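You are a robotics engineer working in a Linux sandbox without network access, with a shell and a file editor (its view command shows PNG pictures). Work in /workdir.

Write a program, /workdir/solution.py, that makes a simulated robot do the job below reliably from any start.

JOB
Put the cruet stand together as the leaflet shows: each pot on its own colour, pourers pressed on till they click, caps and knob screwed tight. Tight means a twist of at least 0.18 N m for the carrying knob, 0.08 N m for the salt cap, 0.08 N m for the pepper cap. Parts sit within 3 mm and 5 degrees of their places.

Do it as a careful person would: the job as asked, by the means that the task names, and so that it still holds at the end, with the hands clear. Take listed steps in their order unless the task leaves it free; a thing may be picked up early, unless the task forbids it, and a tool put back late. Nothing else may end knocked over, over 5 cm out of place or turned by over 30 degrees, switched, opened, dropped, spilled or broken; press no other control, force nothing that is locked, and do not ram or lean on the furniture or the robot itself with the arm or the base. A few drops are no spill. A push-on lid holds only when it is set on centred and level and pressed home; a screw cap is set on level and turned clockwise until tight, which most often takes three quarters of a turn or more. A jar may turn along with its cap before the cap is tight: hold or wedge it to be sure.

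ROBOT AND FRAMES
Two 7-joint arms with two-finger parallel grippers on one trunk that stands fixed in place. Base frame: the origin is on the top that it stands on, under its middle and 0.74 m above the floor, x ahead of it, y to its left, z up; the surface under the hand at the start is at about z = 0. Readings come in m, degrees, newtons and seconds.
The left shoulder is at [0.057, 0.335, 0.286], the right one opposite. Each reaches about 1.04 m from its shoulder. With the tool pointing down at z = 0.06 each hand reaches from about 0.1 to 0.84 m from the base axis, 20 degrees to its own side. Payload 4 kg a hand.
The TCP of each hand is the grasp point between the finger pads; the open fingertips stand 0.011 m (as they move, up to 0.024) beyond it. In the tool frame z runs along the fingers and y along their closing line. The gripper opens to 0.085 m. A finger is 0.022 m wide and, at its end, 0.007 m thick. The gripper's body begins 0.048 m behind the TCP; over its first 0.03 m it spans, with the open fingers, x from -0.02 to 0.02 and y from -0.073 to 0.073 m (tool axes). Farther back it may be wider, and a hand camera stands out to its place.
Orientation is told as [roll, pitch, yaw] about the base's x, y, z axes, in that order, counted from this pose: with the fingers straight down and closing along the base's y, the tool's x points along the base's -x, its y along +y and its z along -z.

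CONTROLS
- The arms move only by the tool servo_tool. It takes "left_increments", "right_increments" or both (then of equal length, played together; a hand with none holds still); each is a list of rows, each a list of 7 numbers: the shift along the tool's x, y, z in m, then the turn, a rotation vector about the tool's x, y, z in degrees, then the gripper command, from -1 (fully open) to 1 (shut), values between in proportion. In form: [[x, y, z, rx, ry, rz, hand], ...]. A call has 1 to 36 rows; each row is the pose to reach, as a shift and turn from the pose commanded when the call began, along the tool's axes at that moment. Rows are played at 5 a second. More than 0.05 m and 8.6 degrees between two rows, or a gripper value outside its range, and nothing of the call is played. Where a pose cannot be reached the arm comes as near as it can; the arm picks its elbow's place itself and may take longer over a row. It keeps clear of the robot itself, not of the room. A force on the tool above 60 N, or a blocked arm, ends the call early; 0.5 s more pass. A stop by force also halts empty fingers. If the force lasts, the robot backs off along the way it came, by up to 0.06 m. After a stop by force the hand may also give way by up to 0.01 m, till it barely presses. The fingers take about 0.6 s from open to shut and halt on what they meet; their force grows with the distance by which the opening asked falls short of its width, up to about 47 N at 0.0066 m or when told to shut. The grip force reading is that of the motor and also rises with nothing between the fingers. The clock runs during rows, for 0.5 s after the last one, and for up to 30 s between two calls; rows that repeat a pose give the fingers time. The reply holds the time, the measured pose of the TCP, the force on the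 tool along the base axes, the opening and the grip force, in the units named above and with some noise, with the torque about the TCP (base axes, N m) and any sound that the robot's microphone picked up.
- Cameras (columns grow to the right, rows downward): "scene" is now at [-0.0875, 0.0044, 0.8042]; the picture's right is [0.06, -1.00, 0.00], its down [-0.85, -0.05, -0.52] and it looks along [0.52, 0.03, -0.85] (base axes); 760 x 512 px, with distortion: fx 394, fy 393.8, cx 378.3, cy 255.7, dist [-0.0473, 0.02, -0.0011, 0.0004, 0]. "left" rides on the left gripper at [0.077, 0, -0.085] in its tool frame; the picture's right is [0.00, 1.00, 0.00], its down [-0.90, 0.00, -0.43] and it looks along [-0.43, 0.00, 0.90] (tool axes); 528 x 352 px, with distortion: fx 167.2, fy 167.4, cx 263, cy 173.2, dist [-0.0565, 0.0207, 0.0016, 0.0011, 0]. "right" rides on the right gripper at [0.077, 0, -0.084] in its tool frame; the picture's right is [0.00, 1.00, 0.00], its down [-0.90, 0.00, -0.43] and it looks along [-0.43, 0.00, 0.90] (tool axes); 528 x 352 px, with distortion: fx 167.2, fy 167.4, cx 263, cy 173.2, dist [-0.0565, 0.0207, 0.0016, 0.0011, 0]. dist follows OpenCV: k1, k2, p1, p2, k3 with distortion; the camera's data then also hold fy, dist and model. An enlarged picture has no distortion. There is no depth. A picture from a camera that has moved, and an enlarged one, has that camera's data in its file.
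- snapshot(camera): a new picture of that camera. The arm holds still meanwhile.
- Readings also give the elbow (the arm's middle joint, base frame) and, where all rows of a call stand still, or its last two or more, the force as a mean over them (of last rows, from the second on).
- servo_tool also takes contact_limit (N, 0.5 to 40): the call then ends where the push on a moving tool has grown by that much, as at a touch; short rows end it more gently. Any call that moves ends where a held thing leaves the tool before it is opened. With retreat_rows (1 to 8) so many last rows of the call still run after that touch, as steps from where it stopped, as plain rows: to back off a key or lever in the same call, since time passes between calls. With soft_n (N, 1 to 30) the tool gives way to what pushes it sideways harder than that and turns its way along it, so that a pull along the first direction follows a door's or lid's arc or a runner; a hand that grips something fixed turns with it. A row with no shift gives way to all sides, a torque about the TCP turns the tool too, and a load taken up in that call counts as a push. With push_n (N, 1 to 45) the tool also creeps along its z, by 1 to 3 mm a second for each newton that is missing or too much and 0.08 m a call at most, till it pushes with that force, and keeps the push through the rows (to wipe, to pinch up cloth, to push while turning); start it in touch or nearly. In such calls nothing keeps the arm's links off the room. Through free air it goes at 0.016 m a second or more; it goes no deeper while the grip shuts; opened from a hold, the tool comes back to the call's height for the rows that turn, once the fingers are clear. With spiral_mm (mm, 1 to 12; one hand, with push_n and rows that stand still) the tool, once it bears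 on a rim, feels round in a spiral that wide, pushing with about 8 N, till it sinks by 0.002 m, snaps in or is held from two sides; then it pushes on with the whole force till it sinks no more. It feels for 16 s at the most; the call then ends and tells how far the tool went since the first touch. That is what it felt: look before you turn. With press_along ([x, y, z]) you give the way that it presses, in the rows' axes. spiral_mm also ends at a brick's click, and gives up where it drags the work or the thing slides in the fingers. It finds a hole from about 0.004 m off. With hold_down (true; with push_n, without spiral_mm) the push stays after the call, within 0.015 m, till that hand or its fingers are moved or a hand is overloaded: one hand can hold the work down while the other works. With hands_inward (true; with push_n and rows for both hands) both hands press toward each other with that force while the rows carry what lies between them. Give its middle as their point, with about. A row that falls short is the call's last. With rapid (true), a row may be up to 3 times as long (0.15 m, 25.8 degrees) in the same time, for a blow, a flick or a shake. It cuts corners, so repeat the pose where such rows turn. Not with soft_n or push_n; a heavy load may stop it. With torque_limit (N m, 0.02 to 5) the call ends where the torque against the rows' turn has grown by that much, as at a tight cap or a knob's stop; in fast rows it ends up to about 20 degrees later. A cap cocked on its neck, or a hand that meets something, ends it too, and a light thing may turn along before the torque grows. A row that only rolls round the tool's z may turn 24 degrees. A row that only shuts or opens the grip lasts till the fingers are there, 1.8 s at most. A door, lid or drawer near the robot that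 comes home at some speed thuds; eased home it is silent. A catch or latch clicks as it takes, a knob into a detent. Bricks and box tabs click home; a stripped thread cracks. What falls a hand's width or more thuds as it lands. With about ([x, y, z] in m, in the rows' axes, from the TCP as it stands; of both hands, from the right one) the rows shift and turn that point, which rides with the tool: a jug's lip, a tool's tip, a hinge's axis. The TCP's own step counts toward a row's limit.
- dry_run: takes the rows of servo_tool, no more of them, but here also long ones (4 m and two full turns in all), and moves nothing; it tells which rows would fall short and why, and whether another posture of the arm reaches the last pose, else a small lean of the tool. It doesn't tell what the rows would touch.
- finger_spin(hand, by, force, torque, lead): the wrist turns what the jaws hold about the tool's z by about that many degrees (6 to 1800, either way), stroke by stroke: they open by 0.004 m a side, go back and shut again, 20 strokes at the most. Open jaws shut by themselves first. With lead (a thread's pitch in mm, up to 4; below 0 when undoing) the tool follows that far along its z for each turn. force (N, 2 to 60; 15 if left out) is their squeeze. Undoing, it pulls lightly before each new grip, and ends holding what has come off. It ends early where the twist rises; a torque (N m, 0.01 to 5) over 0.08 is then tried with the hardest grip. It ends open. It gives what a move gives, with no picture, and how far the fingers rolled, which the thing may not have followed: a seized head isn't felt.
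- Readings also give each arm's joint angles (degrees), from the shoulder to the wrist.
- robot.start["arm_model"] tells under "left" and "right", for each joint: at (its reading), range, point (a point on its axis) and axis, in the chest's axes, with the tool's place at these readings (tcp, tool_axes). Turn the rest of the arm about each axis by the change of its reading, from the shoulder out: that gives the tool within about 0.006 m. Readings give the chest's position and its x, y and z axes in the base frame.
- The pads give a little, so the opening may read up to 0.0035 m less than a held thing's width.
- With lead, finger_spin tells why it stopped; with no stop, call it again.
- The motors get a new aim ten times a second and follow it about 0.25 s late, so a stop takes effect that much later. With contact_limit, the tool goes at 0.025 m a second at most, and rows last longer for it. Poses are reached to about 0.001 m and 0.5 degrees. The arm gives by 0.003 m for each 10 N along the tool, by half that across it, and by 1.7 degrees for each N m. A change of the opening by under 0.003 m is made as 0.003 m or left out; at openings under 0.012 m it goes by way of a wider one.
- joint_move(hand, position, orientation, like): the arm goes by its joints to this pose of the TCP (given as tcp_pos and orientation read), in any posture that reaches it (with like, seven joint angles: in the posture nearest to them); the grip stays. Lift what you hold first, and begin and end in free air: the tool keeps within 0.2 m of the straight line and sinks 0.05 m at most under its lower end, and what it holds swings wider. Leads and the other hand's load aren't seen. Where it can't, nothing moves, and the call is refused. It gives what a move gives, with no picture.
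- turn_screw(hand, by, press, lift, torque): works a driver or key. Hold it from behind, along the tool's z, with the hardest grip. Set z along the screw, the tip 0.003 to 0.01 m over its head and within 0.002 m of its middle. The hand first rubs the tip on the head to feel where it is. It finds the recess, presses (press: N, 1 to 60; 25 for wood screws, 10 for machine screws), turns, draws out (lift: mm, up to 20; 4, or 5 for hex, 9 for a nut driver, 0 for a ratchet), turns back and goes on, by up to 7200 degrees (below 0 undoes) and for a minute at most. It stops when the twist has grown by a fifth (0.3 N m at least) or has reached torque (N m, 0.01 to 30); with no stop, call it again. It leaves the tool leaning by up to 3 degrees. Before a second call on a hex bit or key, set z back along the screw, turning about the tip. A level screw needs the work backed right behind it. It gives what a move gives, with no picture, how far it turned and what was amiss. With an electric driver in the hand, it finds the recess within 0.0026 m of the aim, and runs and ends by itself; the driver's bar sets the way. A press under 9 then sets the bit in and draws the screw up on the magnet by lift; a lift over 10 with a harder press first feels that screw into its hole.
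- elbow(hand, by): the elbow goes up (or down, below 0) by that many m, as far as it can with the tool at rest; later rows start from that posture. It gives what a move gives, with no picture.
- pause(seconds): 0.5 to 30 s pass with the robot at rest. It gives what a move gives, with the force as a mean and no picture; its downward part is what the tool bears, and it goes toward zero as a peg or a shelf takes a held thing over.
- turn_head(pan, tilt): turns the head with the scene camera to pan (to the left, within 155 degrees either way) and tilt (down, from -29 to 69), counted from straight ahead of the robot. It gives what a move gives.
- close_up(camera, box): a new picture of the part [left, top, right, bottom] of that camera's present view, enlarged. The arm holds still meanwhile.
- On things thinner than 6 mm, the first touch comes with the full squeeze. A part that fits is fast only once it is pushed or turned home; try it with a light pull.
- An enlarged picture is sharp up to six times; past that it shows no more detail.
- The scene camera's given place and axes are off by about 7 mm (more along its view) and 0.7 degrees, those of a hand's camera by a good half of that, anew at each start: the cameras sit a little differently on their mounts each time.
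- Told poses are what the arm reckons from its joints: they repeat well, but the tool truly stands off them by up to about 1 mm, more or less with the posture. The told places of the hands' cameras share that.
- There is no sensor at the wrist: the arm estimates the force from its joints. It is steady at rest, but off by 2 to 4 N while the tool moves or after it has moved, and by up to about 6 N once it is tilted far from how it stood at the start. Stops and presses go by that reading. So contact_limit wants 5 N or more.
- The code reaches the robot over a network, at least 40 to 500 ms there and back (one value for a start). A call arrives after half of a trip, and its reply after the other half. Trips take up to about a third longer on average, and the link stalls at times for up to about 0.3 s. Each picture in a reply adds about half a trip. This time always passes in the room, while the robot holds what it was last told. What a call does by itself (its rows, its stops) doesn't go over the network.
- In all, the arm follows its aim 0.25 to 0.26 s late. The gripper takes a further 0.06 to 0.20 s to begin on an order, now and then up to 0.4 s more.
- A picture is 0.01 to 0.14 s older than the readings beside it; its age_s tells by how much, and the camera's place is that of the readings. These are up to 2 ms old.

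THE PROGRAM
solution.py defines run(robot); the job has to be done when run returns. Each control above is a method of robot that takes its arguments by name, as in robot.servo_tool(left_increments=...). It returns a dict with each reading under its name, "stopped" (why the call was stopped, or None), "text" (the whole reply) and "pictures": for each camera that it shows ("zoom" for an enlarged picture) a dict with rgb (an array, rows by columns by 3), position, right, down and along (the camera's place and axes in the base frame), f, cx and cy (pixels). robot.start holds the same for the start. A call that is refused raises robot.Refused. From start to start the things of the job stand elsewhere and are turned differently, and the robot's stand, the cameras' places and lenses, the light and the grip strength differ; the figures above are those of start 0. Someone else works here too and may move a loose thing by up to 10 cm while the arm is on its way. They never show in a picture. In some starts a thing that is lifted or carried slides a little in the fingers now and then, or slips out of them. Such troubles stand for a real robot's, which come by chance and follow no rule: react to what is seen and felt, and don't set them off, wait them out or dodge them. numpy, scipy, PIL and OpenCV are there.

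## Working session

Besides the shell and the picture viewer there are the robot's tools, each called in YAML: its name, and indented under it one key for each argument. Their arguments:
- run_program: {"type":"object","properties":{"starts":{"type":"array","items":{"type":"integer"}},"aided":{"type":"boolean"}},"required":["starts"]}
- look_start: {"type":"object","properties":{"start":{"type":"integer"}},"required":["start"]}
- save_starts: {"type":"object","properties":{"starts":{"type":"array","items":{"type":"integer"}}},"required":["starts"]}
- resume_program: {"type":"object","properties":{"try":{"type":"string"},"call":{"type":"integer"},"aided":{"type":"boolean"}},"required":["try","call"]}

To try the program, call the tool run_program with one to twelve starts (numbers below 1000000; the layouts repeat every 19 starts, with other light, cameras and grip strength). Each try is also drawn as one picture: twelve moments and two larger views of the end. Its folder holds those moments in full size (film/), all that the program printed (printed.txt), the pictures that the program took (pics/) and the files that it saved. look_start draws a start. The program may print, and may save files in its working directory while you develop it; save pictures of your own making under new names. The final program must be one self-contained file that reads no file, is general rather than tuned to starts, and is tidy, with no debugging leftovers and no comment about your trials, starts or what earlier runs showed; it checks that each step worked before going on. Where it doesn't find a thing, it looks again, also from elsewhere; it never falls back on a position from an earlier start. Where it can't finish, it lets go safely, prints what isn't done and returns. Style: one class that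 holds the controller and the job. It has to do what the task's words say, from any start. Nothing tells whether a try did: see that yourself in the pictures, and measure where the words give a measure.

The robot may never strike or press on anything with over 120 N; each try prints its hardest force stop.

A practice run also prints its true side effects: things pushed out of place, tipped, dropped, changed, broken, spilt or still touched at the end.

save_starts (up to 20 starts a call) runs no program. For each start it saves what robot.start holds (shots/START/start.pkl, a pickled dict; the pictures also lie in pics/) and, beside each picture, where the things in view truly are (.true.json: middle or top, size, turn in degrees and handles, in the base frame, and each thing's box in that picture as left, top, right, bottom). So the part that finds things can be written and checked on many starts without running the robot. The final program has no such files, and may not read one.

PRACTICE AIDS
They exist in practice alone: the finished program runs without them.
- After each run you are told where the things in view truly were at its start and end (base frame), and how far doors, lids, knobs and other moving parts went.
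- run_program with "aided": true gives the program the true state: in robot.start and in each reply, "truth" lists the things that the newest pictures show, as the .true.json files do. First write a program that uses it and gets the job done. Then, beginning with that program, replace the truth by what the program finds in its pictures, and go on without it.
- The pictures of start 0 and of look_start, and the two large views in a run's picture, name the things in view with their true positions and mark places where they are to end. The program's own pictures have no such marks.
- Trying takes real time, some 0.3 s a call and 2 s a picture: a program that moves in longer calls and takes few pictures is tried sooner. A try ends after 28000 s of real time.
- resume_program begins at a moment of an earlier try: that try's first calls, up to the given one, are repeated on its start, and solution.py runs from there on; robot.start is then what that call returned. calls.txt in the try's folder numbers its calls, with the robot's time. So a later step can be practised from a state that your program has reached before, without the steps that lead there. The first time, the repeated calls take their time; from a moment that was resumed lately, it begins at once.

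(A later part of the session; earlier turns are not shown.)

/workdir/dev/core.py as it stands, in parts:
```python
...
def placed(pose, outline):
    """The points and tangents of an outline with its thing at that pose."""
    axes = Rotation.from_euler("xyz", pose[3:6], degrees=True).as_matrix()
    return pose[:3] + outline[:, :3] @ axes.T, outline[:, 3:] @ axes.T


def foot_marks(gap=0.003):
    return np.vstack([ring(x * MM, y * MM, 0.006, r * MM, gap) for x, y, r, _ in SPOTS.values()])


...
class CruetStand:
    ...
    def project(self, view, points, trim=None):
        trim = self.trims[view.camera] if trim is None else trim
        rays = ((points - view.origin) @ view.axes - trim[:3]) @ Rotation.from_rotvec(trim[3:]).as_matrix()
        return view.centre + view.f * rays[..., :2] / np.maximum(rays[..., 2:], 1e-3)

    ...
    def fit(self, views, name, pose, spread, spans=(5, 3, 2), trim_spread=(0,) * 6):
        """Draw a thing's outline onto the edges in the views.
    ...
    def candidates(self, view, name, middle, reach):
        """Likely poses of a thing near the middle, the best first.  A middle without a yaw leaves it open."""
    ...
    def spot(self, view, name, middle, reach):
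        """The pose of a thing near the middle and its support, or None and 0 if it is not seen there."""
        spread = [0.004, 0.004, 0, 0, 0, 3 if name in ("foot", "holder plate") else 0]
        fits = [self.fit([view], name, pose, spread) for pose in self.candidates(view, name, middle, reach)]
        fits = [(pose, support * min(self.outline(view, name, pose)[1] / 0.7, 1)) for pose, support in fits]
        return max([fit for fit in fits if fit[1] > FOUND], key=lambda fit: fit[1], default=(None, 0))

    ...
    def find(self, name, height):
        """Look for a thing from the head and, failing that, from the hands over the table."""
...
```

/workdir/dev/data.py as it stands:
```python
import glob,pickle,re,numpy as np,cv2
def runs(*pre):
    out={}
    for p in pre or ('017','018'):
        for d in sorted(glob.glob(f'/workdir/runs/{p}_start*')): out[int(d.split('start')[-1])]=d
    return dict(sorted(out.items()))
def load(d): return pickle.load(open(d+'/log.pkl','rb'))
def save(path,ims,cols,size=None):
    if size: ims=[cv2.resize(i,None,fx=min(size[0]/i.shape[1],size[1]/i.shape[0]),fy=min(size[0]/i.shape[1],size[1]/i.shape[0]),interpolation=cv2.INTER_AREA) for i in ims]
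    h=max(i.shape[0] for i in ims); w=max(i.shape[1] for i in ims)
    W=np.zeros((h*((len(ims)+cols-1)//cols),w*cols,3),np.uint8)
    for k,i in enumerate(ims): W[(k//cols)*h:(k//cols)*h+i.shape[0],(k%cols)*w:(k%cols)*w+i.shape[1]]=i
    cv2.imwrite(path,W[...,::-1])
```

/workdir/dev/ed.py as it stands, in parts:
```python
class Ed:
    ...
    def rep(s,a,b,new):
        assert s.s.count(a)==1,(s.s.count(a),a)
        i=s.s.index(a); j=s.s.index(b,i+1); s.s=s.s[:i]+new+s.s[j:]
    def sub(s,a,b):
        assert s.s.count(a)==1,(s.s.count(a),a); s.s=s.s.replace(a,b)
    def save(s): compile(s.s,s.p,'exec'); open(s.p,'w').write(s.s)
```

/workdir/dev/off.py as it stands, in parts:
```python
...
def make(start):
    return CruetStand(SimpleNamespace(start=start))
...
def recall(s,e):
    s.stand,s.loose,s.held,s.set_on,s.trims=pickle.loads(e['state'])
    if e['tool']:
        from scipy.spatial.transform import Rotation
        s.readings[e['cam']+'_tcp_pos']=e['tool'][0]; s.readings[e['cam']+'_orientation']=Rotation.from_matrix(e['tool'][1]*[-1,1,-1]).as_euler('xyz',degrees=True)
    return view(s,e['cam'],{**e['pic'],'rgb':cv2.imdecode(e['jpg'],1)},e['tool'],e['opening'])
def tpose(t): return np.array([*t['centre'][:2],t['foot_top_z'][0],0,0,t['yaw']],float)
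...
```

```bash
cd /workdir; sed -n 800,1161p dev/core.py
```

```text
            self.stand = pose - lift
            return self.fit([view], name, pose, [0.004, 0.004, 0, 0, 0, 3], spans)

        view = self.look_at(camera, "holder plate", old + lift, 0.01)
        fits = [match(view, old + lift, (6, 3, 2))]
        if fits[0][1] < 0.6:
            fits.append(match(view, fits[0][0], (24, 16, 10, 6, 3, 2)))
        if max(support for _, support in fits) < 0.5:
            view = self.look(camera, box_around(old, 0.24, height, height))
            fits += [match(view, pose, (6, 3, 2)) for pose in self.search_flat(
                view, plate_marks() if self.set_on else foot_marks(), old + lift, 0.13, old[5] + np.arange(-40, 41, 2))]
        pose, support = max(fits, key=lambda fit: fit[1])
        self.stand = pose - lift if support > FOUND else old
        if support <= FOUND:
            raise RuntimeError("the stand is not to be seen")
        return np.linalg.norm(pose[:2] - old[:2]) > 0.006

    # ---------------------------------------------------------------- handling

    def held_place(self):
        position, axes = self.tool(self.held.hand)
        return position + axes @ self.held.hold

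    def look_from_above(self, hand, name):
        """Look straight down on a part, note where it and its neighbours are now, and return the view."""
        for _ in range(3):
            place = self.loose[name]
            bearing = self.bearing(hand, place)
            outward = np.degrees(np.arctan2(*(place - self.stand)[1::-1]))
            heading = np.clip(nearest_angle(outward, bearing), bearing - 115, bearing + 115)
            self.travel(hand, np.r_[place[:2] - turn(heading)[:2, 0] * 0.06, 0.22, heading, 0])
            wide = self.look(hand, box_around(place, 0.15, 0, 0.05))
            for other in set(PARTS) - set(self.set_on) - {name, "holder plate"}:
                if np.linalg.norm(self.loose.get(other, place)[:2] - place[:2]) < 0.2:
                    pose, support = self.spot(wide, other, np.r_[place[:2], FLOORS[1]], 0.14)
                    if support > 0.5:
                        self.loose[other] = pose
            view = self.look_at(hand, name, place, 0.02)
            pose, _ = self.spot(view, name, place, 0.015)
            if pose is not None:
                self.loose[name] = pose
                return view
            pose = self.search(wide, name, place[:3], 0.14)
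            self.loose[name] = self.find(name, FLOORS[1]) if pose is None else pose
        raise RuntimeError(f"the {name} is not seen from above")

    def pick(self, name):
        """Take a loose part."""
        shape = PARTS[name].kind
        if name not in self.loose:
            self.loose[name] = self.find(name, FLOORS[1])
        hand = self.plan(name)[0]
        above = self.look_from_above(hand, name)
        if self.plan(name)[0] != hand:
            hand = self.plan(name)[0]
            above = self.look_from_above(hand, name)
        _, lean, heading = self.plan(name)
        self.bad_headings.append(heading)
        hold, place = self.hold(shape, lean), self.loose[name]
        self.openings[hand] = shape.width + (0.02 if shape is PLATE else 0.012)
        hover = self.hand_pose(place + np.r_[UP * (shape.profile[-1, 1] - shape.grip + 0.02), 0, 0, 0],
                               heading, lean, hold)
        self.travel(hand, np.r_[hover[:2], max(hover[2], OVER_PARTS + 0.025), hover[3:]])
        if self.lower(hand, hover) > 0.004:
            raise RuntimeError(f"something is in the way over the {name}")
        beside = self.look_at(hand, name, place)
        flat = 3 * (shape is PLATE)
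        found, support = self.fit([above, beside], name, place, [0.003, 0.003, 0.004, 0, 0, flat], (12, 6, 3, 2))
        found[2] = FLOORS[np.abs(FLOORS - found[2]).argmin()] if found[2] < 0.008 else found[2]
        found, support = self.fit([beside], name, found, [0.002, 0.002, 0, 0, 0, flat], (4, 2))
        if support < SURE or np.linalg.norm(found[:2] - place[:2]) > 0.004:
            raise RuntimeError(f"the {name} is not where it was")
        heading += (found[5] - place[5])
        self.loose[name] = found
        goal = self.hand_pose(found, heading, lean, hold)
        self.move(hand, goal + np.r_[0, 0, hover[2] - goal[2] - 0.008, 0, 0])
        short = self.lower(hand, goal)
        if short > 0.0045:
            raise RuntimeError(f"the fingers do not get down beside the {name}")
        self.grip(hand, 0)
        position, axes = self.tool(hand)
        hold = axes.T @ (found[:3] - position) * [1, 0, 1]
        self.held = SimpleNamespace(name=name, hand=hand, hold=hold, lean=self.pose(hand)[4], source=found,
                                    heading=heading, facing=nearest_angle(heading - found[5], 90),
                                    seen=False, bias=np.zeros(4))
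        del self.loose[name]
        self.see_held()

    def see_held(self):
        """Make sure that the part is in the hand, and allow for it if it has slid there.

        The camera's first sight of it is the mark that later ones are measured against.
        """
        held, shape = self.held, PARTS[self.held.name].kind
        if abs(self.readings[held.hand + "_grip_width"] - shape.width) > 0.006:
            raise RuntimeError(f"the {held.name} is not in the fingers")
        position, axes = self.tool(held.hand)
        heading, lean = self.pose(held.hand)[3:]
        back = -1 if shape is PLATE and held.facing > 90 else 1
        pose = np.r_[position + axes @ (held.hold + held.bias[:3]), 0,
                     back * (lean - held.lean - held.bias[3]), heading + 90 * (1 - back)]
        view = self.look_at(held.hand, held.name, pose, 0.012)
        spread = np.array([0.003, 0.003, 0.003, 0, 4, shape is PLATE])
        _, unchanged = self.fit([view], held.name, pose, spread / 200, (3, 2))
        found, support = self.fit([view], held.name, pose, spread, (20, 12, 6, 3, 2) if held.seen else (8, 4, 2))
        change = np.r_[axes.T @ (found[:3] - pose[:3]), back * (pose[4] - found[4])]
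        if not held.seen:
            held.bias, held.seen = change, True
        elif support > max(SURE, unchanged + 0.2):
            held.hold, held.lean = held.hold + change[:3] * [1, 0, 1], held.lean + change[3]
        return change, unchanged, support

    def aim(self, name):
        """Where the held part has to come down: over its hole, or over the part that takes it."""
        hand, onto = self.held.hand, PARTS[name].onto
        if PARTS[name].kind is SLEEVE:
            view = self.look(hand, box_around(self.stand, 0.012, 0.09, 0.16))
            pose, support = self.fit([view], "post", self.stand, [0.001, 0.001, 0, 0, 0, 0], (8, 4, 2))
        elif onto:
            view = self.look_at(hand, onto, self.seat(onto))
            pose, support = self.fit([view], onto, self.seat(onto), [0.001, 0.001, 0, 0, 0, 0], (6, 3, 2))
        else:
            return self.seat(name)[:2]
        near = support > SURE and np.linalg.norm(pose[:2] - self.seat(name)[:2]) < 0.0025
        return pose[:2] if near else self.seat(name)[:2]

    def bring(self, name):
        """Carry the held part over its seat, and return the hand's pose with the part set on."""
        held, shape = self.held, PARTS[name].kind
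        hand, camera = held.hand, "scene" if shape is PLATE else held.hand

        def over(place, height):
            return self.hand_pose(np.r_[place[:2], height], heading, held.lean, held.hold)

        for _ in range(4):
            headings, cost = self.rate_headings(hand, name, self.seat(name), held.lean, True)
            heading = headings[int(held.facing > 90) if shape is PLATE else cost.argmin()]
            goal = over(self.seat(name), OVER_STAND)
            self.travel(hand, goal, goal[2] - OVER_STAND)
            self.see_held()
            if self.track_stand(camera):
                continue
            if shape is PLATE:
                heading = nearest_angle(self.stand[5] + 180 * (held.facing > 90), heading)
            elif shape.meets < 0.14:
                self.move(hand, over(self.seat(name), OVER_STAND - 0.003))
                if self.lower(hand, over(self.seat(name), shape.meets + 0.025), 8) > 0.004:
                    raise RuntimeError(f"something is in the way of the {name}")
                self.see_held()
                if self.track_stand(camera):
                    continue
            place = self.aim(name)
            for height in (0.014, 0.008, 0.004):
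                self.follow(hand, [over(place, shape.meets + height)], step=0.004, contact_limit=8)
            return over(place, shape.rests)
        raise RuntimeError("the stand does not stay in one place")

    def insert(self, name):
        """Lower the held part onto its seat, feeling for the way in where it bears on a rim."""
        hand, shape = self.held.hand, PARTS[name].kind
        slack = min((shape.meets - shape.rests) / 2, 0.008)
        for spiral in (3, 4, 6):
            goal = self.bring(name)
            self.lower(hand, goal - [0, 0, slack + 0.001, 0, 0])
            if self.pose(hand)[2] - goal[2] > slack:
                self.play(hand, [self.pose(hand)] * 8, push_n=10, spiral_mm=spiral)
                self.lower(hand, np.r_[self.pose(hand)[:2], goal[2] - slack - 0.001, goal[3:]], 8)
            if self.pose(hand)[2] - goal[2] <= slack:
                self.held = None
                self.set_on.append(name)
                self.grip(hand, shape.width + (0.02 if shape is PLATE else 0.008))
                return hand
        raise RuntimeError(f"the {name} does not go onto its seat")

    def withdraw(self, hand):
        """Take the open hand up and clear of the stand."""
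        pose = self.pose(hand)
        raised = np.r_[pose[:2], max(pose[2] + 0.03, OVER_STAND + 0.028), pose[3:]]
        self.move(hand, self.within_reach(hand, raised, pose[2]))

    def put_back(self):
        """Set the held part down where it was taken from, and let go."""
        held = self.held
        if self.readings[held.hand + "_grip_width"] > PARTS[held.name].kind.width - 0.006:
            goal = self.hand_pose(held.source, held.heading, held.lean, held.hold)
            if np.linalg.norm(self.held_place()[:2] - held.source[:2]) > 0.01:
                self.travel(held.hand, goal + [0, 0, OVER_PARTS, 0, 0], goal[2] - held.source[2])
            self.lower(held.hand, goal - [0, 0, 0.008, 0, 0])
            self.loose[held.name] = held.source
        self.held = None
        self.grip(held.hand, PARTS[held.name].kind.width + 0.012)

    # --------------------------------------------------------------- fastening

    def come_onto(self, name, opening, height, sweep=0):
        """Bring an empty hand down to a part on the stand, as if to hold it with its underside at that height.

        The hand is left room to turn by so many degrees to either side.
        """
        shape, options, steps = PARTS[name].kind, [], 2 * sweep // 5 + 1
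        for hand in SIDES:
            for lean in shape.leans:
                headings, cost = self.rate_headings(hand, name, self.seat(name), lean, True)
                cost = np.convolve(cost, np.ones(steps) / steps, "valid") + 0.2 * (self.pose(hand)[2] > 0.3)
                options.append((cost.min(), hand, lean, headings[cost.argmin() + steps // 2]))
        _, hand, lean, heading = min(options)

        def over(level):
            return self.hand_pose(np.r_[self.seat(name)[:2], level], heading, lean, self.hold(shape, lean))

        self.openings[hand] = opening
        self.travel(hand, over(OVER_STAND + 0.005))
        if self.track_stand(hand):
            raise RuntimeError("the stand has been moved")
        self.move(hand, over(OVER_STAND))
        if self.lower(hand, over(height)) > 0.003:
            raise RuntimeError(f"the fingers do not get down to the {name}")
        return hand, heading, lean

    def twist(self, hand, name):
        """The torque on the tool about a part's axis."""
        lever = self.tool(hand)[0] - self.seat(name)[:3]
        return self.readings[hand + "_wrist_torque"][2] + np.cross(lever, self.readings[hand + "_force"])[2]

    def screw_knob(self, name):
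        """Spin the knob down its thread, then measure a last twist by the step in the torque on letting go."""
        opening = KNOB.width + 0.01
        hand, _, _ = self.come_onto(name, opening, KNOB.rests - 0.002)
        for _ in range(5):
            reply = self.call("finger_spin", hand=hand, by=720, force=20, torque=KNOB_TWIST, lead=1.0)
            if "rose to the torque" in reply["text"]:
                break
        for roll in (1.5, 2, 2.5, 3, 4, 6):
            self.grip(hand, 0)
            self.call("servo_tool", **{hand + "_increments": [[0, 0, 0, 0, 0, roll, 1]]})
            loaded = self.twist(hand, name)
            self.grip(hand, opening)
            if loaded - self.twist(hand, name) >= KNOB_TWIST:
                return hand
        raise RuntimeError(f"the {name} does not get tight")

    def press_pourer(self, name):
        """Press on the pourer's shoulder, with the fingertips on both sides of its spout, till it clicks."""
        hand, _, _ = self.come_onto(name, 0.012, POURER.rests + 0.02)
        self.lower(hand, self.pose(hand) - [0, 0, 0.012, 0, 0])
        self.clicked = False
        for push in (20, 30, 40, 45, 45):
            if not self.clicked:
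                self.play(hand, [self.pose(hand)] * 8, push_n=push)
        self.follow(hand, [self.pose(hand) + [0, 0, 0.03, 0, 0]])
        if not self.clicked:
            raise RuntimeError(f"the {name} does not click")
        return hand

    def screw_cap(self, name):
        """Turn the cap in short strokes, pressing the shaker onto the foot so that it cannot spin freely.

        The twist that a stroke has reached is at least what ebbs from the wrist's torque right after it.
        """
        opening = CAP.width + 0.006
        hand, middle, lean = self.come_onto(name, CAP.width + 0.01, CAP.rests - 0.002, CAP_SWEEP)
        place, hold, push, seated = self.seat(name), self.hold(CAP, lean), 0, 0
        for stroke in range(20):
            place[2] = max(CAP.rests - 0.002 - 0.0004 * stroke, CAP.seat - 0.0005)
            arc = [self.hand_pose(place, middle + angle, lean, hold)
                   for angle in np.linspace(CAP_SWEEP, -CAP_SWEEP, 11)]
            self.openings[hand] = opening
            self.play(hand, [pose + [0, 0, GIVE * push, 0, 0] for pose in arc[::-1][0 if stroke else 5:]])
            self.move(hand, arc[0])
            self.grip(hand, 0)
            push = min(20 + 8 * seated, 44)
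            self.play(hand, [self.pose(hand)] * 3 + arc[1:], push_n=push)
            twist = self.twist(hand, name)
            self.call("pause", seconds=1)
            twist -= self.twist(hand, name)
            self.grip(hand, opening)
            if seated and twist >= CAP_TWIST:
                self.follow(hand, [self.pose(hand) + [0, 0, 0.02 + GIVE * push, 0, 0]])
                return hand
            seated += twist > 0.05 or stroke > 11
        raise RuntimeError(f"the {name} does not get tight")

    # --------------------------------------------------------------------- job

    def confirm(self, hand, name, height):
        """Withdraw the hand, and see that a part stands on its spot at that height."""
        self.withdraw(hand)
        for wound in (None, 0, -80, 80):
            if wound is not None:
                heading = self.bearing(hand, self.stand) + wound
                self.travel(hand, np.r_[self.seat(name)[:2] - 0.03 * turn(heading)[:2, 0], 0.23, heading, 0])
            self.track_stand(hand)
            seat = self.seat(name) + [0, 0, height - PARTS[name].kind.seat, 0, 0, 0]
            pose, support = self.fit([self.look_at(hand, name, seat)], name, seat, [0.002, 0.002, 0, 0, 0, 0])
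            if support > SURE and np.linalg.norm(pose[:2] - seat[:2]) < 0.003:
                return
        self.set_on.remove(name)
        raise RuntimeError(f"the {name} is not seen on its seat")

    def mount(self, name):
        """Bring a part to its seat, unless it is there, and make it fast."""
        shape = PARTS[name].kind
        if name not in self.set_on:
            self.pick(name)
            hand = self.insert(name)
            if shape is PLATE:
                pose = self.pose(hand)
                self.move(hand, pose - np.r_[tool_axes(*pose[3:])[:, 2] * 0.05, 0, 0])
            self.confirm(hand, name, shape.rests)
        for fastened, fasten in ((KNOB, self.screw_knob), (POURER, self.press_pourer), (CAP, self.screw_cap)):
            if shape is fastened:
                self.confirm(fasten(name), name, shape.seat)

    def let_go(self):
        if self.held:
            self.put_back()
        for hand in SIDES:
            if self.pose(hand)[2] < OVER_STAND:
                self.grip(hand, max(self.openings[hand], self.readings[hand + "_grip_width"] + 0.004))
                self.withdraw(hand)

    def persist(self, step, *arguments):
        """Do a step, and begin it anew, with empty hands, where it goes wrong."""
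        for tries_left in range(5, -1, -1):
            try:
                self.let_go()
                return step(*arguments)
            except RuntimeError as trouble:
                if not tries_left:
                    raise
                print(f"{trouble}: trying again")

    def assemble(self):
        self.take_posture()
        self.call("turn_head", pan=0, tilt=60)
        self.lenses["scene"] = self.call("snapshot", camera="scene")["pictures"]["scene"]
        for hand in SIDES:
            self.persist(self.calibrate_with, hand)
        self.survey()
        for name in PARTS:
            self.bad_headings.clear()
            self.persist(self.mount, name)
            self.done.append(name)
            print(f"{name}: in place")

    def run(self):
        try:
            self.assemble()
        except RuntimeError as trouble:
            print(f"giving up: {trouble}")
        try:
            self.let_go()
            for hand in SIDES:
                self.park(hand)
        except RuntimeError as trouble:
            print(f"while clearing the hands: {trouble}")
        left = [name for name in PARTS if name not in self.done]
        print("not done: " + ", ".join(left) if left else "the cruet stand is complete")


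def run(robot):
    CruetStand(robot).run()
```

```bash
cd /workdir; cat dev/wrap.py; echo ------; cat dev/x1.py; echo ------; cat dev/sum.py; echo -----; cat dev/ed.py; cat solution.py
```

```text
"""development wrapper: logs what core does against the truth"""
import glob,sys,pickle,time,traceback,builtins,numpy as np,cv2
sys.path.insert(0,'/workdir/dev')
import core
from core import *
def r1(a,k=1e3): return np.round(np.array(a,float)*k,1).tolist()
class Dev(CruetStand):
    def __init__(s,robot):
        s.f=open('dev.txt','w'); s.truth={}; s.n=0; s.pics=[]; s.depth=0
        super().__init__(robot); s.keep(robot.start); s.start0=dict(robot.start)
    def log(s,*a): print('%d %.0f'%(s.n,s.readings.get('clock',0)),*a,file=s.f,flush=True)
    def keep(s,r):
        for t in r.get('truth',[]): s.truth[t['name']]=t
    def call(s,c,**a):
        r=super().call(c,**a); s.n+=1; s.keep(r)
        if c not in('close_up','snapshot'):
            h=a.get('hand') or ('left' if 'left_increments' in a else 'right')
            ex=[l[:130] for l in r["text"].split("\n") if "joints allow" not in l and not l.startswith(('clock','left_','right_','chest','head pan'))]
            ex=['TOUCH' if 'force on the tool changed' in l else l for l in ex]
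            s.log('  .',c[:5],h[0],len(a.get(h+'_increments',[])),{k:v for k,v in a.items() if k in('contact_limit','push_n','spiral_mm','by')} or '',r1(r[h+'_tcp_pos']),r1(s.pose(h)[3:],1),'F',r[h+'_force'],'Tz',r[h+'_wrist_torque'][2],'w',r[h+'_grip_width'],'J67',r[h+'_joint angles'][5:],ex or '')
        elif c=='close_up': s.lastpic=r['pictures']['zoom']
        return r
    def look(s,cam,pts):
        v=super().look(cam,pts); v.n=s.n
        s.pics.append(dict(n=s.n,cam=cam,pic={**s.lastpic,'rgb':None},tool=v.tool,opening=v.opening,truth=dict(s.truth),state=pickle.dumps((s.stand,s.loose,s.held,s.set_on,s.trims)),jpg=cv2.imencode('.jpg',s.lastpic['rgb'],[1,97])[1],by=sys._getframe(1).f_code.co_name+'<'+sys._getframe(2).f_code.co_name))
        return v
    def err(s,name,pose):
        t=s.truth.get('cruet stand foot' if name in('foot','post') else name)
        if not t: return ''
        return 'err %s z%.0f tilt %s'%(r1(pose[:2]-np.array(t['centre'][:2])),(pose[2]-t['foot_top_z'][0])*1e3,t['tilt'])+(' yaw %.1f'%nearest_angle(pose[5]-t['yaw'],0) if name in('foot','holder plate') else '')
    def fit(s,views,name,pose,*a,**k):
        p,sup=super().fit(views,name,pose,*a,**k); by=sys._getframe(1).f_code.co_name
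        if by not in('spot','<listcomp>','see_held') : s.log('  fit',by,[v.n for v in views][:3],name,'sup %.2f'%sup,r1(p[:3]),'moved',r1(p[:3]-pose[:3]),r1(p[3:]-pose[3:],1),s.err(name,p))
        return p,sup
    def spot(s,v,name,m,reach):
        p,sup=super().spot(v,name,m,reach); s.log('  spot',sys._getframe(1).f_code.co_name,v.n,name,'sup %.2f'%sup,'' if p is None else s.err(name,p)); return p,sup
    def see_held(s):
        h=s.held; old=h.hold.copy(); first=not h.seen; c,un,sup=super().see_held(); t=s.truth.get(h.name); tr=''
        if t:
            p,R=s.tool(h.hand); tr='true %s tilt %s'%(r1(R.T@(np.array(t['centre'])-[0,0,t['size'][2]/2]-p)-old),t['tilt'])
        s.log(' held',h.name,'first' if first else 'SLID' if (old!=h.hold).any() else 'same','change',r1(c[:3]),'lean %.1f'%c[3],'sup %.2f %.2f'%(un,sup),tr)
    def plan(s,name):
        r=super().plan(name); s.log(' plan',name,r[0],r[1],round(r[2])); return r
    def twist(s,h,p):
        t=super().twist(h,p); s.tw=getattr(s,'tw',[])+[t]
        if len(s.tw)%2==0: s.log(' twist %.3f'%(s.tw[-2]-s.tw[-1]))
        return t
    def mount(s,name):
        s.log('== mount',name)
        try: super().mount(name)
        except RuntimeError as e: s.log('!! trouble',name,e); raise
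        t=s.truth.get(name); s.log('== done',name,t and (t['centre'],t['foot_top_z'],t['tilt']))
    def run(s):
        try: super().run()
        except Exception: s.log('!! crash',traceback.format_exc()); print('CRASH',traceback.format_exc()[-700:])
        finally: dump(s)
def run(robot):
    out=[]; core.print=lambda *a:out.append(' '.join(map(str,a)))
    Dev(robot).run()
    print([l for l in out if 'in place' not in l])

def revive(robot,d,n,**state):
    """the controller as it was at call n of run d"""
    L,start=pickle.load(open('/workdir/runs/%s/log.pkl'%d,'rb'))
    s=Dev(SimpleNamespace(start=start)); s.robot=robot; s.n=n
    e=[e for e in L if e['n']<=n][-1]; s.stand,s.loose,s.held,s.set_on,s.trims=pickle.loads(e['state']); s.truth=e['truth']
    s.call('pause',seconds=.5); s.lenses['scene']=s.call('snapshot',camera='scene')['pictures']['scene']
    for h in SIDES: s.openings[h]=0 if s.held and s.held.hand==h else min(s.readings[h+'_grip_width'],.085)
    s.done=list(s.set_on); s.__dict__.update(state); return s
def dump(s): pickle.dump((s.pics,s.start0),open('log.pkl','wb'))
------
from wrap import *
def run(robot):
    s=revive(robot,'024_start7',513); name='pepper cap'; s.bad_headings=[]
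    hand,middle,lean=s.come_onto(name,0.0,CAP.rests+.02,35); print(hand,middle,lean)
    place,hold=s.seat(name),s.hold(CAP,lean); opening=.04; push=0
    def at(z,a): return s.hand_pose(np.r_[place[:2],z],middle+a,lean,hold)
    def touch():
        s.move(hand,at(.085,0)+[0,0,GIVE*push,0,0]); s.grip(hand,0); s.move(hand,at(.08,0)); s.lower(hand,at(.062,0)); z=s.pose(hand)[2]; F=s.readings[hand+'_force'][2]
        s.move(hand,at(.08,0)); s.grip(hand,.044); s.move(hand,at(.064,0)); return round(z*1e3,2),F
    print('touch',touch(),touch())
    plan=[(20,35,max(.060-.0004*k,.0575)) for k in range(8)]+[(28,35,.0575)]+[(14,35,.061)]*3+[(20,10,.061)]*2+[(28,10,.061)]*3+[(36,10,.061)]*2
    for k,(p,sw,z) in enumerate(plan):
        arc=[at(z,a) for a in np.linspace(sw,-sw,11 if sw>20 else 4)]
        s.openings[hand]=opening
        if push: s.play(hand,[s.pose(hand)+[0,0,GIVE*push,0,0]])
        s.move(hand,arc[0]); s.grip(hand,0); z0=s.pose(hand)[2]; push=p
        s.play(hand,[s.pose(hand)]*3+arc[1:],push_n=push)
        T=CruetStand.twist(s,hand,name); s.call('pause',seconds=1); T-=CruetStand.twist(s,hand,name); F=s.readings[hand+'_force']
        s.look_at(hand,name,place); c,h=s.truth[name],s.truth['pepper shaker']; z1=s.pose(hand)[2]
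        s.grip(hand,opening)
        print(s.n-1,p,sw,'T%.0f'%(T*100),np.round(F).astype(int).tolist(),r1([z0,z1]),int(h['yaw']),round((c['yaw']-h['yaw'])%360),int(c['foot_top_z'][0]*1e3),int(h['foot_top_z'][0]*1e3))
        if k in(8,11,18): print('touch',touch()); push=0
    dump(s)
------
"""sum.py run [-v]: condensed log; without -v only what is unusual"""
import sys,glob,re,numpy as np
V='-v' in sys.argv
for d in sorted(glob.glob('/workdir/runs/'+sys.argv[1]+'*'),key=lambda d:int(d.split('start')[-1])):
    out=[]; last=None; tw=[]; cur=['calib']; parts=[cur]
    for l in open(d+'/dev.txt'):
        w=l.split()
        if len(w)<3: continue
        if '== mount' in l: cur=['%s@%s'%(w[4][:4]+' '+w[5][:4],w[0])]; parts.append(cur); last=None
        elif w[2]=='plan':
            p='%s%s/%s'%(w[-3][0],w[-2],w[-1])
            if last!=p and V: cur.append(p)
            last=p
        elif w[2]=='fit' and w[3]!='calibrate':
            m=re.search(r'sup (\S+).*err \[(.*?), (.*?)\]',l); k={'pick':'p','match':'t','aim':'a','confirm':'c'}.get(w[3],w[3])
            if m:
                err=np.hypot(float(m[2]),float(m[3]))
                if V or float(m[1])<{'t':.55,'a':.2}.get(k,.35) or err>2.6: cur.append('%s%s(%.1f)@%s'%(k,m[1][1:],err,w[0]))
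        elif w[2]=='held':
            m=re.search(r'(\w+) change (\[.*?\]) lean (\S+) sup (\S+) (\S+)(?: true (\[.*?\]) tilt (\S+))?',l); v=eval(m[2]); t=eval(m[6] or '[0,0,0]')
            if V or m[1]=='SLID' or np.linalg.norm(t)>2.8 or float(m[7] or 0)>2: cur.append('%s@%s[%.0f,%.0f/%.0f]%s>%s T[%.0f,%.0f/%s]'%(m[1],w[0],v[0],v[2],float(m[3]),m[4][1:],m[5][1:],t[0],t[2],m[7]))
        elif w[2]=='twist': cur.append('%.0f'%(float(w[3])*100)) if V or abs(float(w[3]))>.045 else cur.append('.')
        elif w[2]=='!!': cur.append('!!'+' '.join(w[3:] if w[3]=='crash' else w[6:])+'@'+w[0])
        elif w[2]=='.':
            if 'spiral' in l: cur.append('SPIRAL@'+w[0])
            if 'heard' in l and (V or 'snap' not in l): cur.append(re.search(r"heard: ([^']*)",l)[1][:20].upper()+'@'+w[0])
            if 'left the tool' in l and (V or not re.search(r' w 0.01[0-3]',l)): cur.append('LEFT@'+w[0])
            if 'force on the tool' in l and 'TOUCH' not in l: cur.append('FORCE@'+w[0])
    print('##',d.split('/')[-1],('\n' if V else '; ').join(re.sub(r'(\. )+\.?',lambda m:'(%d) '%m[0].count('.'),' '.join(p)) for p in parts if len(p)>1))
-----
class Ed:
    def __init__(s,p='/workdir/dev/core.py'): s.p=p; s.s=open(p).read()
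    def rep(s,a,b,new):
        assert s.s.count(a)==1,(s.s.count(a),a)
        i=s.s.index(a); j=s.s.index(b,i+1); s.s=s.s[:i]+new+s.s[j:]
    def sub(s,a,b):
        assert s.s.count(a)==1,(s.s.count(a),a); s.s=s.s.replace(a,b)
    def save(s): compile(s.s,s.p,'exec'); open(s.p,'w').write(s.s)
import sys
sys.path.insert(0,'/workdir/dev')
from x1 import run
```

```bash
cd /workdir; cat runs/025_start7/printed.txt | head -40; ls runs/025_start7; cat dev/show.py; cat dev/off.py; nproc
```

```text
left 19.833364600577745 15
touch (np.float64(104.8), -1.3) (np.float64(104.9), -0.4)
541 20 35 T0 [-6, 4, 20] [87.9, 87.2] 49 25 62 6
548 20 35 T1 [-6, 4, 20] [86.8, 85.5] 47 316 61 6
555 20 35 T-1 [-6, 4, 19] [86.1, 85.1] 47 247 61 6
562 20 35 T0 [-5, 4, 20] [85.0, 83.5] 46 178 60 6
569 20 35 T0 [-4, 3, 19] [85.0, 84.7] 44 109 60 6
576 20 35 T2 [-4, 3, 19] [84.6, 83.4] 44 42 60 6
583 20 35 T4 [-5, 4, 20] [84.9, 82.4] 37 340 59 6
590 20 35 T0 [-6, 5, 18] [84.1, 83.1] 32 274 59 6
597 28 35 T5 [-5, 6, 28] [84.6, 82.3] 25 214 59 6
touch (np.float64(101.5), -1.2)
611 14 35 T-2 [-4, 1, 14] [88.5, 87.8] 25 145 58 6
618 14 35 T5 [-5, 3, 15] [87.6, 87.1] -4 103 58 6
625 14 35 T7 [-5, 4, 14] [87.9, 87.3] -65 94 58 6
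touch (np.float64(100.9), -0.4)
639 20 10 T9 [-6, 4, 19] [88.1, 87.2] -86 94 58 6
646 20 10 T6 [-6, 4, 19] [87.8, 85.0] -100 93 58 6
653 28 10 T14 [-8, 6, 26] [89.0, 85.5] -122 93 58 6
660 28 10 T7 [-5, 5, 22] [88.1, 82.6] -132 93 58 6
667 28 10 T6 [-9, 6, 26] [88.2, 85.0] -153 93 58 6
674 36 10 T15 [-11, 8, 33] [88.0, 81.7] -169 93 58 6
681 36 10 T6 [-7, 5, 33] [87.5, 82.6] 173 93 58 6
touch (np.float64(100.9), -1.1)
calls.txt
dev.txt
film
film.png
log.pkl
pics
printed.txt
solution.py
"""show.py run n[:name] ... : logged pictures with the outline of a thing at its true pose"""
from off import *
d=glob.glob('/workdir/runs/'+sys.argv[1]+'*')[0]; L,start=load(d); s=make(start); ims=[]
for a in sys.argv[2:]:
    n,_,name=a.partition(':'); e=[e for e in L if e['n']==int(n)][0]; v=recall(s,e); im=v.rgb
    if name:
        name=[k for k in [*PARTS,'foot'] if name in k][0]; t=e['truth']['cruet stand foot' if name=='foot' else name]; p=tpose(t)
        if s.stand is None: s.stand=tpose(e['truth']['cruet stand foot'])
        im=overlay(s,v,placed(p,s.outline(v,name,p)[0])[0],1.5)
    im=im.copy(); cv2.putText(im,f"{n} {e['cam']} {e['by']}",(4,16),0,.55,(255,0,255),2); ims.append(im)
k=len(ims); save('/tmp/a.png',ims,1 if k==1 else 2 if k<=4 else 3,(900,640) if k==1 else (600,420) if k<=4 else (440,320))
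"""offline helpers"""
import pickle,numpy as np,cv2,sys
from types import SimpleNamespace
from core import *
from data import *
def make(start):
    return CruetStand(SimpleNamespace(start=start))
def view(s,cam,p,tool=None,opening=None):
    image=cv2.GaussianBlur(p['rgb'].astype(np.float32),(0,0),.8); o,a=s.told_camera(p)
    return SimpleNamespace(camera=cam,image=image,rgb=p['rgb'],grain=grain(image),origin=o,axes=a,f=p['f'],centre=np.array([p['cx'],p['cy']]),tool=tool,opening=opening)
def recall(s,e):
    s.stand,s.loose,s.held,s.set_on,s.trims=pickle.loads(e['state'])
    if e['tool']:
        from scipy.spatial.transform import Rotation
        s.readings[e['cam']+'_tcp_pos']=e['tool'][0]; s.readings[e['cam']+'_orientation']=Rotation.from_matrix(e['tool'][1]*[-1,1,-1]).as_euler('xyz',degrees=True)
    return view(s,e['cam'],{**e['pic'],'rgb':cv2.imdecode(e['jpg'],1)},e['tool'],e['opening'])
def tpose(t): return np.array([*t['centre'][:2],t['foot_top_z'][0],0,0,t['yaw']],float)
def overlay(s,v,P,scale=2):
    im=cv2.resize(v.rgb,None,fx=scale,fy=scale,interpolation=cv2.INTER_CUBIC); px=(s.project(v,P)+.5)*scale-.5
    for p in px: cv2.circle(im,(int(round(p[0])),int(round(p[1]))),1,(0,255,255),-1)
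    return im
2
```

```bash
cd /workdir; python dev/sum.py 024; grep -n "spot\|!!" runs/024_start4/dev.txt | head -30; grep -n "spot\|!!" runs/024_start6/dev.txt | head -30
```

```text
## 024_start1 carr knob@115 SLID@128[-1,0/-0].43>.77 T[0,-0/0] 34; vine crue@182 SLID@195[0,-0/-0].27>.48 T[1,0/1]; oil pour@210 SLID@227[-0,-0/-0].28>.62 T[-1,-0/0]; vine pour@250 p.02(90.1)@257 p.02(90.2)@257 !!the vinegar pourer is not where it was@257; pepp shak@333 SLID@346[0,0/-0].40>.72 T[1,-1/0] SLID@351[-0,-0/-0].44>.66 T[0,-1/0] c.34(1.7)@361; salt cap@361 SLID@374[-0,-0/0].66>.87 T[1,-0/0] SLID@379[0,-0/-0].65>.91 T[1,-0/0] (10) 9 17; pepp cap@471 (10) 12 14; toot pot@610 SLID@625[2,-3/-1].39>.74 T[1,-0/0] same@630[-0,0/0].64>.65 T[-2,3/1]
## 024_start2 hand slee@83 SLID@100[0,1/0].50>.73 T[0,0/0]; carr knob@112 SPIRAL@134 17 28; oil crue@156 SLID@175[-0,-0/-0].34>.62 T[0,-1/1]; oil pour@214 p.03(67.0)@222 p.02(67.2)@222 !!the oil pourer is not where it was@222; oil pour@224 SLID@241[-1,1/0].36>.65 T[-0,-0/0] SPIRAL@253; salt shak@310 SLID@328[0,0/-0].47>.69 T[1,-0/0]; salt cap@368 SLID@390[-0,-1/0].46>.88 T[0,-0/0] (10) 12 10 19; pepp cap@488 (10) 8 14; piri bott@600 SLID@613[1,-0/-0].42>.65 T[1,-1/0]; toot pot@628 SLID@643[1,-4/-2].36>.66 T[0,0/0] SLID@648[-0,1/1].26>.70 T[-2,4/2]
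## 024_start4 
## 024_start6 
## 024_start7 hand slee@85 p.34(2.5)@94 p.76(2.6)@94 SLID@101[-1,2/1].24>.54 T[-2,1/1] SPIRAL@110 t.70(3.1)@114 c.75(2.6)@115; carr knob@115 p.59(2.8)@122 p.29(2.9)@122 !!the carrying knob is not where it was@122; carr knob@124 p.34(2.4)@130 t.67(2.9)@137 t.68(2.9)@146 c.22(3.6)@147 t.64(2.7)@149 c.56(3.0)@150 t.69(2.9)@152 22 23 31 t.79(2.8)@168 c.75(2.6)@169; oil crue@169 c.32(0.8)@198; vine crue@198 SLID@212[1,-0/-0].40>.66 T[1,-0/0] SLID@217[0,-0/-0].36>.66 T[0,0/0]; oil pour@227 p.31(1.1)@235; salt shak@306 SLID@319[-2,2/-1].34>.65 T[0,-0/0] same@324[0,-1/0].55>.65 T[2,-2/1]; pepp shak@334 SLID@348[-0,2/2].34>.56 T[-0,0/0]; salt cap@363 SLID@380[1,-1/3].53>.76 T[0,0/0] same@385[0,-1/0].64>.77 T[-0,1/3] (10) 8 9 16; pepp cap@483 p.50(2.8)@492 p.40(2.9)@492 SLID@503[-2,1/-2].39>.61 T[-1,1/0] (7) 6 15; piri bott@576 p.34(2.7)@584 p.48(3.1)@584 t.73(2.8)@596
## 024_start9 hand slee@84 SLID@101[-0,0/-0].28>.61 T[0,-0/0]; carr knob@113 13 34; vine pour@252 SLID@264[-1,0/-0].31>.65 T[-0,-1/0]; pepp shak@320 SLID@337[1,4/3].18>.59 T[1,2/0] same@342[-0,0/-0].41>.58 T[2,-2/3]; salt cap@352 SLID@369[1,-1/-0].40>.81 T[1,-0/0] (10) 6 12 22; pepp cap@471 SLID@491[-1,2/-4].30>.55 T[0,0/1] (2) 9 (6) -6 19; piri bott@577 SLID@593[-0,-3/-1].26>.56 T[-0,-0/0] SLID@598[0,-1/-0].34>.59 T[-1,3/1]; toot pot@608 SLID@624[1,-4/-2].34>.67 T[0,-0/1] same@629[-1,2/2].45>.62 T[-2,4/2]
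6:8 21   spot search 8 foot sup 0.93 err [1.9, 9.8] z0 tilt 0 yaw 0.4
8:10 43   spot look_at_foot 10 foot sup 0.96 err [-1.4, -4.6] z0 tilt 0 yaw 0.1
10:12 48   spot look_at_foot 12 foot sup 0.88 err [3.9, -3.5] z0 tilt 0 yaw 0.0
12:14 52   spot look_at_foot 14 foot sup 0.91 err [4.5, -0.7] z0 tilt 0 yaw 0.1
14:16 56   spot look_at_foot 16 foot sup 0.89 err [1.6, -5.7] z0 tilt 0 yaw 0.1
16:18 61   spot look_at_foot 18 foot sup 0.91 err [-3.4, -1.6] z0 tilt 0 yaw 0.1
18:20 65   spot look_at_foot 20 foot sup 0.91 err [-1.4, 4.0] z0 tilt 0 yaw 0.1
20:22 69   spot look_at_foot 22 foot sup 0.91 err [-3.0, 2.4] z0 tilt 0 yaw 0.1
31:25 79   spot look_at_foot 25 foot sup 0.93 err [1.9, 9.8] z0 tilt 0 yaw 0.4
34:27 79   spot search 27 foot sup 0.93 err [0.7, -0.8] z0 tilt 0 yaw 0.0
37:30 103   spot look_at_foot 30 foot sup 0.55 err [-2.1, 1.7] z0 tilt 0 yaw 0.1
39:32 108   spot look_at_foot 32 foot sup 0.62 err [0.2, -1.9] z0 tilt 0 yaw -0.1
41:34 112   spot look_at_foot 34 foot sup 0.00 
44:38 122   spot search 38 foot sup 0.93 err [0.7, -0.8] z0 tilt 0 yaw 0.0
47:41 145   spot look_at_foot 41 foot sup 0.52 err [-2.1, 1.6] z0 tilt 0 yaw 0.2
49:43 150   spot look_at_foot 43 foot sup 0.63 err [0.0, -1.8] z0 tilt 0 yaw -0.1
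51:45 154   spot look_at_foot 45 foot sup 0.00 
54:49 164   spot search 49 foot sup 0.93 err [0.7, -0.8] z0 tilt 0 yaw 0.0
57:52 188   spot look_at_foot 52 foot sup 0.53 err [-2.4, 1.5] z0 tilt 0 yaw 0.0
59:54 193   spot look_at_foot 54 foot sup 0.63 err [0.5, -1.8] z0 tilt 0 yaw -0.2
61:56 197   spot look_at_foot 56 foot sup 0.00 
64:60 207   spot search 60 foot sup 0.93 err [0.7, -0.8] z0 tilt 0 yaw 0.0
67:63 232   spot look_at_foot 63 foot sup 0.57 err [-2.2, 1.5] z0 tilt 0 yaw 0.2
69:65 237   spot look_at_foot 65 foot sup 0.61 err [0.1, -1.8] z0 tilt 0 yaw -0.0
71:67 241   spot look_at_foot 67 foot sup 0.00 
74:71 251   spot search 71 foot sup 0.93 err [0.7, -0.8] z0 tilt 0 yaw 0.0
77:74 272   spot look_at_foot 74 foot sup 0.53 err [-2.3, 1.4] z0 tilt 0 yaw 0.2
79:76 277   spot look_at_foot 76 foot sup 0.63 err [0.4, -2.0] z0 tilt 0 yaw -0.1
81:78 281   spot look_at_foot 78 foot sup 0.00 
84:82 291   spot search 82 foot sup 0.93 err [0.7, -0.8] z0 tilt 0 yaw 0.0
6:8 20   spot search 8 foot sup 0.60 err [-15.3, -10.7] z0 tilt 0 yaw -0.0
8:10 41   spot look_at_foot 10 foot sup 0.00 
10:13 46   spot search 13 foot sup 0.61 err [-15.3, -10.6] z0 tilt 0 yaw -0.0
12:15 68   spot look_at_foot 15 foot sup 0.00 
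14:18 73   spot search 18 foot sup 0.60 err [-15.3, -10.7] z0 tilt 0 yaw -0.0
16:20 95   spot look_at_foot 20 foot sup 0.00 
18:23 100   spot search 23 foot sup 0.60 err [-15.3, -10.7] z0 tilt 0 yaw -0.0
20:25 121   spot look_at_foot 25 foot sup 0.00 
22:28 126   spot search 28 foot sup 0.60 err [-15.3, -10.6] z0 tilt 0 yaw -0.0
24:30 148   spot look_at_foot 30 foot sup 0.00 
26:33 153   spot search 33 foot sup 0.60 err [-15.3, -10.7] z0 tilt 0 yaw -0.0
28:35 176   spot look_at_foot 35 foot sup 0.00 
```

```bash
cd /workdir/dev; cat > e1.py <<'EOF'
from ed import Ed
e=Ed()
e.rep('''        spread = [0.004, 0.004, 0, 0, 0, 3 if name in ("foot", "holder plate") else 0]
''','''        fits = [(pose, support * min(''','''        spread = {"foot": LOOSE_FIT, "holder plate": [0.004, 0.004, 0, 0, 0, 3]}.get(name, [0.004, 0.004, 0, 0, 0, 0])
        spans = (12, 8, 5, 3, 2) if name == "foot" else (5, 3, 2)
        fits = [self.fit([view], name, pose, spread, spans) for pose in self.candidates(view, name, middle, reach)]
''')
e.sub('''FINEST = 0.0003''','''LOOSE_FIT = [0.006, 0.006, 0.006, 1, 1, 3]  # how far that may seem to shift and turn a thing
FINEST = 0.0003''')
e.sub('''        marks, single = foot_marks(0.02), [0.005, 0.005, 0.005, 1, 1, 3]
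        seen = [self.project(view, placed(self.fit([view], "foot", pose, single)[0], marks)[0])
                for view, pose in zip(views, poses)]
''','''        marks = foot_marks(0.02)
        seen = [self.project(view, placed(pose, marks)[0]) for view, pose in zip(views, poses)]
''')
e.sub('''        self.stand = before = self.find("foot", 0)
''','''        before = self.find("foot", 0)
        self.stand = before * ON_THE_TABLE
''')
e.sub("self.stand = np.mean(poses, axis=0)","self.stand = np.mean(poses, axis=0) * ON_THE_TABLE")
e.sub("FLOORS = np.array","ON_THE_TABLE = np.array([1, 1, 0, 0, 0, 1])  # what such a thing keeps of a pose\nFLOORS = np.array")
e.sub("if np.linalg.norm(pose[:2] - before[:2]) > 0.004:","if np.linalg.norm(pose[:2] - before[:2]) > 0.006:")
e.save()
EOF
python e1.py; cat > t9.py <<'EOF'
from off import *
import glob,time
for d in sorted(glob.glob('/workdir/runs/024*')):
    L,start=load(d); s=make(start); out=[]; k=0
    for e in L:
        if e['n']>60: break
        if 'look_at_foot' in e['by'] or (e['by'].startswith('look_at<search') and e['n']<40):
            v=recall(s,e); t=tpose(e['truth']['cruet stand foot'])
            if s.stand is None: s.stand=t+[.01,.01,0,0,0,0]
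            p,sup=s.spot(v,'foot',s.stand,.045)
            out.append('%s%d %.2f %s'%(e['cam'][0],e['n'],sup,'' if p is None else np.round((p-t)[:3]*1e3).astype(int).tolist()))
    print(d[-7:],'; '.join(out))
EOF
python t9.py
```

```text
_start1 s8 0.94 [4, -7, -11]; l10 0.93 [0, 5, -5]; l12 0.88 [-5, -1, -5]; l14 0.91 [-3, -1, -5]; l16 0.92 [-3, 3, -5]; l18 0.94 [2, 3, -6]; l20 0.94 [3, -1, -5]; l22 0.94 [5, 2, -5]; s25 0.95 [4, -7, -11]; s27 0.96 [-1, 1, 0]; r30 0.96 [6, 4, 2]; r32 0.93 [-4, 7, 0]; r34 0.93 [-6, 4, 2]; r36 0.94 [2, 6, 3]; r38 0.96 [6, -1, 2]; r40 0.89 [-1, -5, 3]; r42 0.88 [4, -5, 0]; s45 0.93 [0, 1, 0]
_start2 s8 0.96 [16, -2, -1]; l10 0.94 [-2, 0, -7]; l12 0.86 [-3, -4, -6]; l14 0.87 [-1, -2, -7]; l16 0.94 [-2, -1, -6]; l18 0.93 [-1, 1, -7]; l20 0.93 [0, 0, -6]; l22 0.92 [1, 3, -6]; s25 0.96 [15, -3, 0]; s27 0.98 [-1, 0, 0]; r29 0.95 [-2, 3, -5]; r31 0.95 [-2, -3, -5]; r33 0.94 [-1, -2, -5]; r35 0.95 [-3, 0, -4]; r37 0.96 [0, 2, -5]; r39 0.89 [2, -1, -4]; r41 0.90 [1, 2, -4]; s43 0.95 [-1, 0, 0]
_start4 s8 0.94 [-2, 9, 5]; l10 0.96 [-2, -4, -2]; l12 0.88 [4, -4, -2]; l14 0.92 [5, -1, -2]; l16 0.95 [1, -5, -2]; l18 0.93 [-4, -1, -2]; l20 0.90 [-1, 4, -2]; l22 0.91 [-2, 3, -2]; s25 0.92 [-2, 9, 5]; s27 0.93 [0, -1, 0]; r30 0.94 [-3, 1, -10]; r32 0.95 [3, -5, -7]; r34 0.94 [3, -2, -10]; s38 0.93 [0, -1, 0]; r41 0.94 [-4, 1, -10]; r43 0.95 [3, -5, -8]; r45 0.96 [3, -2, -10]; r52 0.94 [-4, 1, -10]; r54 0.96 [3, -5, -8]; r56 0.95 [3, -2, -10]
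_start6 s8 0.95 [-10, -11, -8]; l10 0.91 [0, 1, 15]; s13 0.95 [-10, -11, -8]; l15 0.90 [0, 1, 15]; s18 0.95 [-10, -11, -7]; l20 0.91 [0, 1, 15]; s23 0.95 [-10, -11, -8]; l25 0.89 [0, 1, 15]; s28 0.95 [-10, -11, -8]; l30 0.91 [1, 2, 15]; s33 0.95 [-10, -11, -8]; l35 0.89 [0, 1, 15]
_start7 s8 0.94 [-20, 12, -3]; l10 0.73 [4, 4, -3]; l12 0.78 [-1, 1, -3]; l14 0.88 [0, 2, -1]; l16 0.94 [2, 4, -2]; l18 0.78 [5, 1, -2]; l20 0.87 [3, -2, -2]; l22 0.88 [6, 0, -1]; s25 0.95 [-20, 12, -2]; s27 0.93 [3, 1, 0]; r29 0.95 [-5, 3, 4]; r31 0.95 [-4, -3, 5]; r33 0.94 [0, -5, 4]; r35 0.94 [-5, 0, 5]; r37 0.95 [-1, 5, 5]; r39 0.88 [4, 1, 5]; r41 0.92 [3, 3, 5]; s43 0.93 [3, 1, -1]
_start9 s8 0.94 [-8, 2, -13]; l10 0.94 [2, 4, -2]; l12 0.87 [-3, 0, -2]; l14 0.89 [-3, 0, -2]; l16 0.92 [-1, 3, -1]; l18 0.91 [4, 2, -2]; l20 0.93 [3, -2, -2]; l22 0.94 [4, 0, -1]; s25 0.94 [-7, 2, -13]; s27 0.94 [0, 0, 0]; r29 0.96 [6, 1, 5]; r31 0.95 [-1, 7, 3]; r33 0.95 [-3, 5, 5]; r35 0.96 [4, 5, 4]; r37 0.96 [5, -3, 5]; r39 0.87 [-3, -4, 4]; r41 0.91 [1, -6, 3]; s43 0.96 [1, 1, 0]
```

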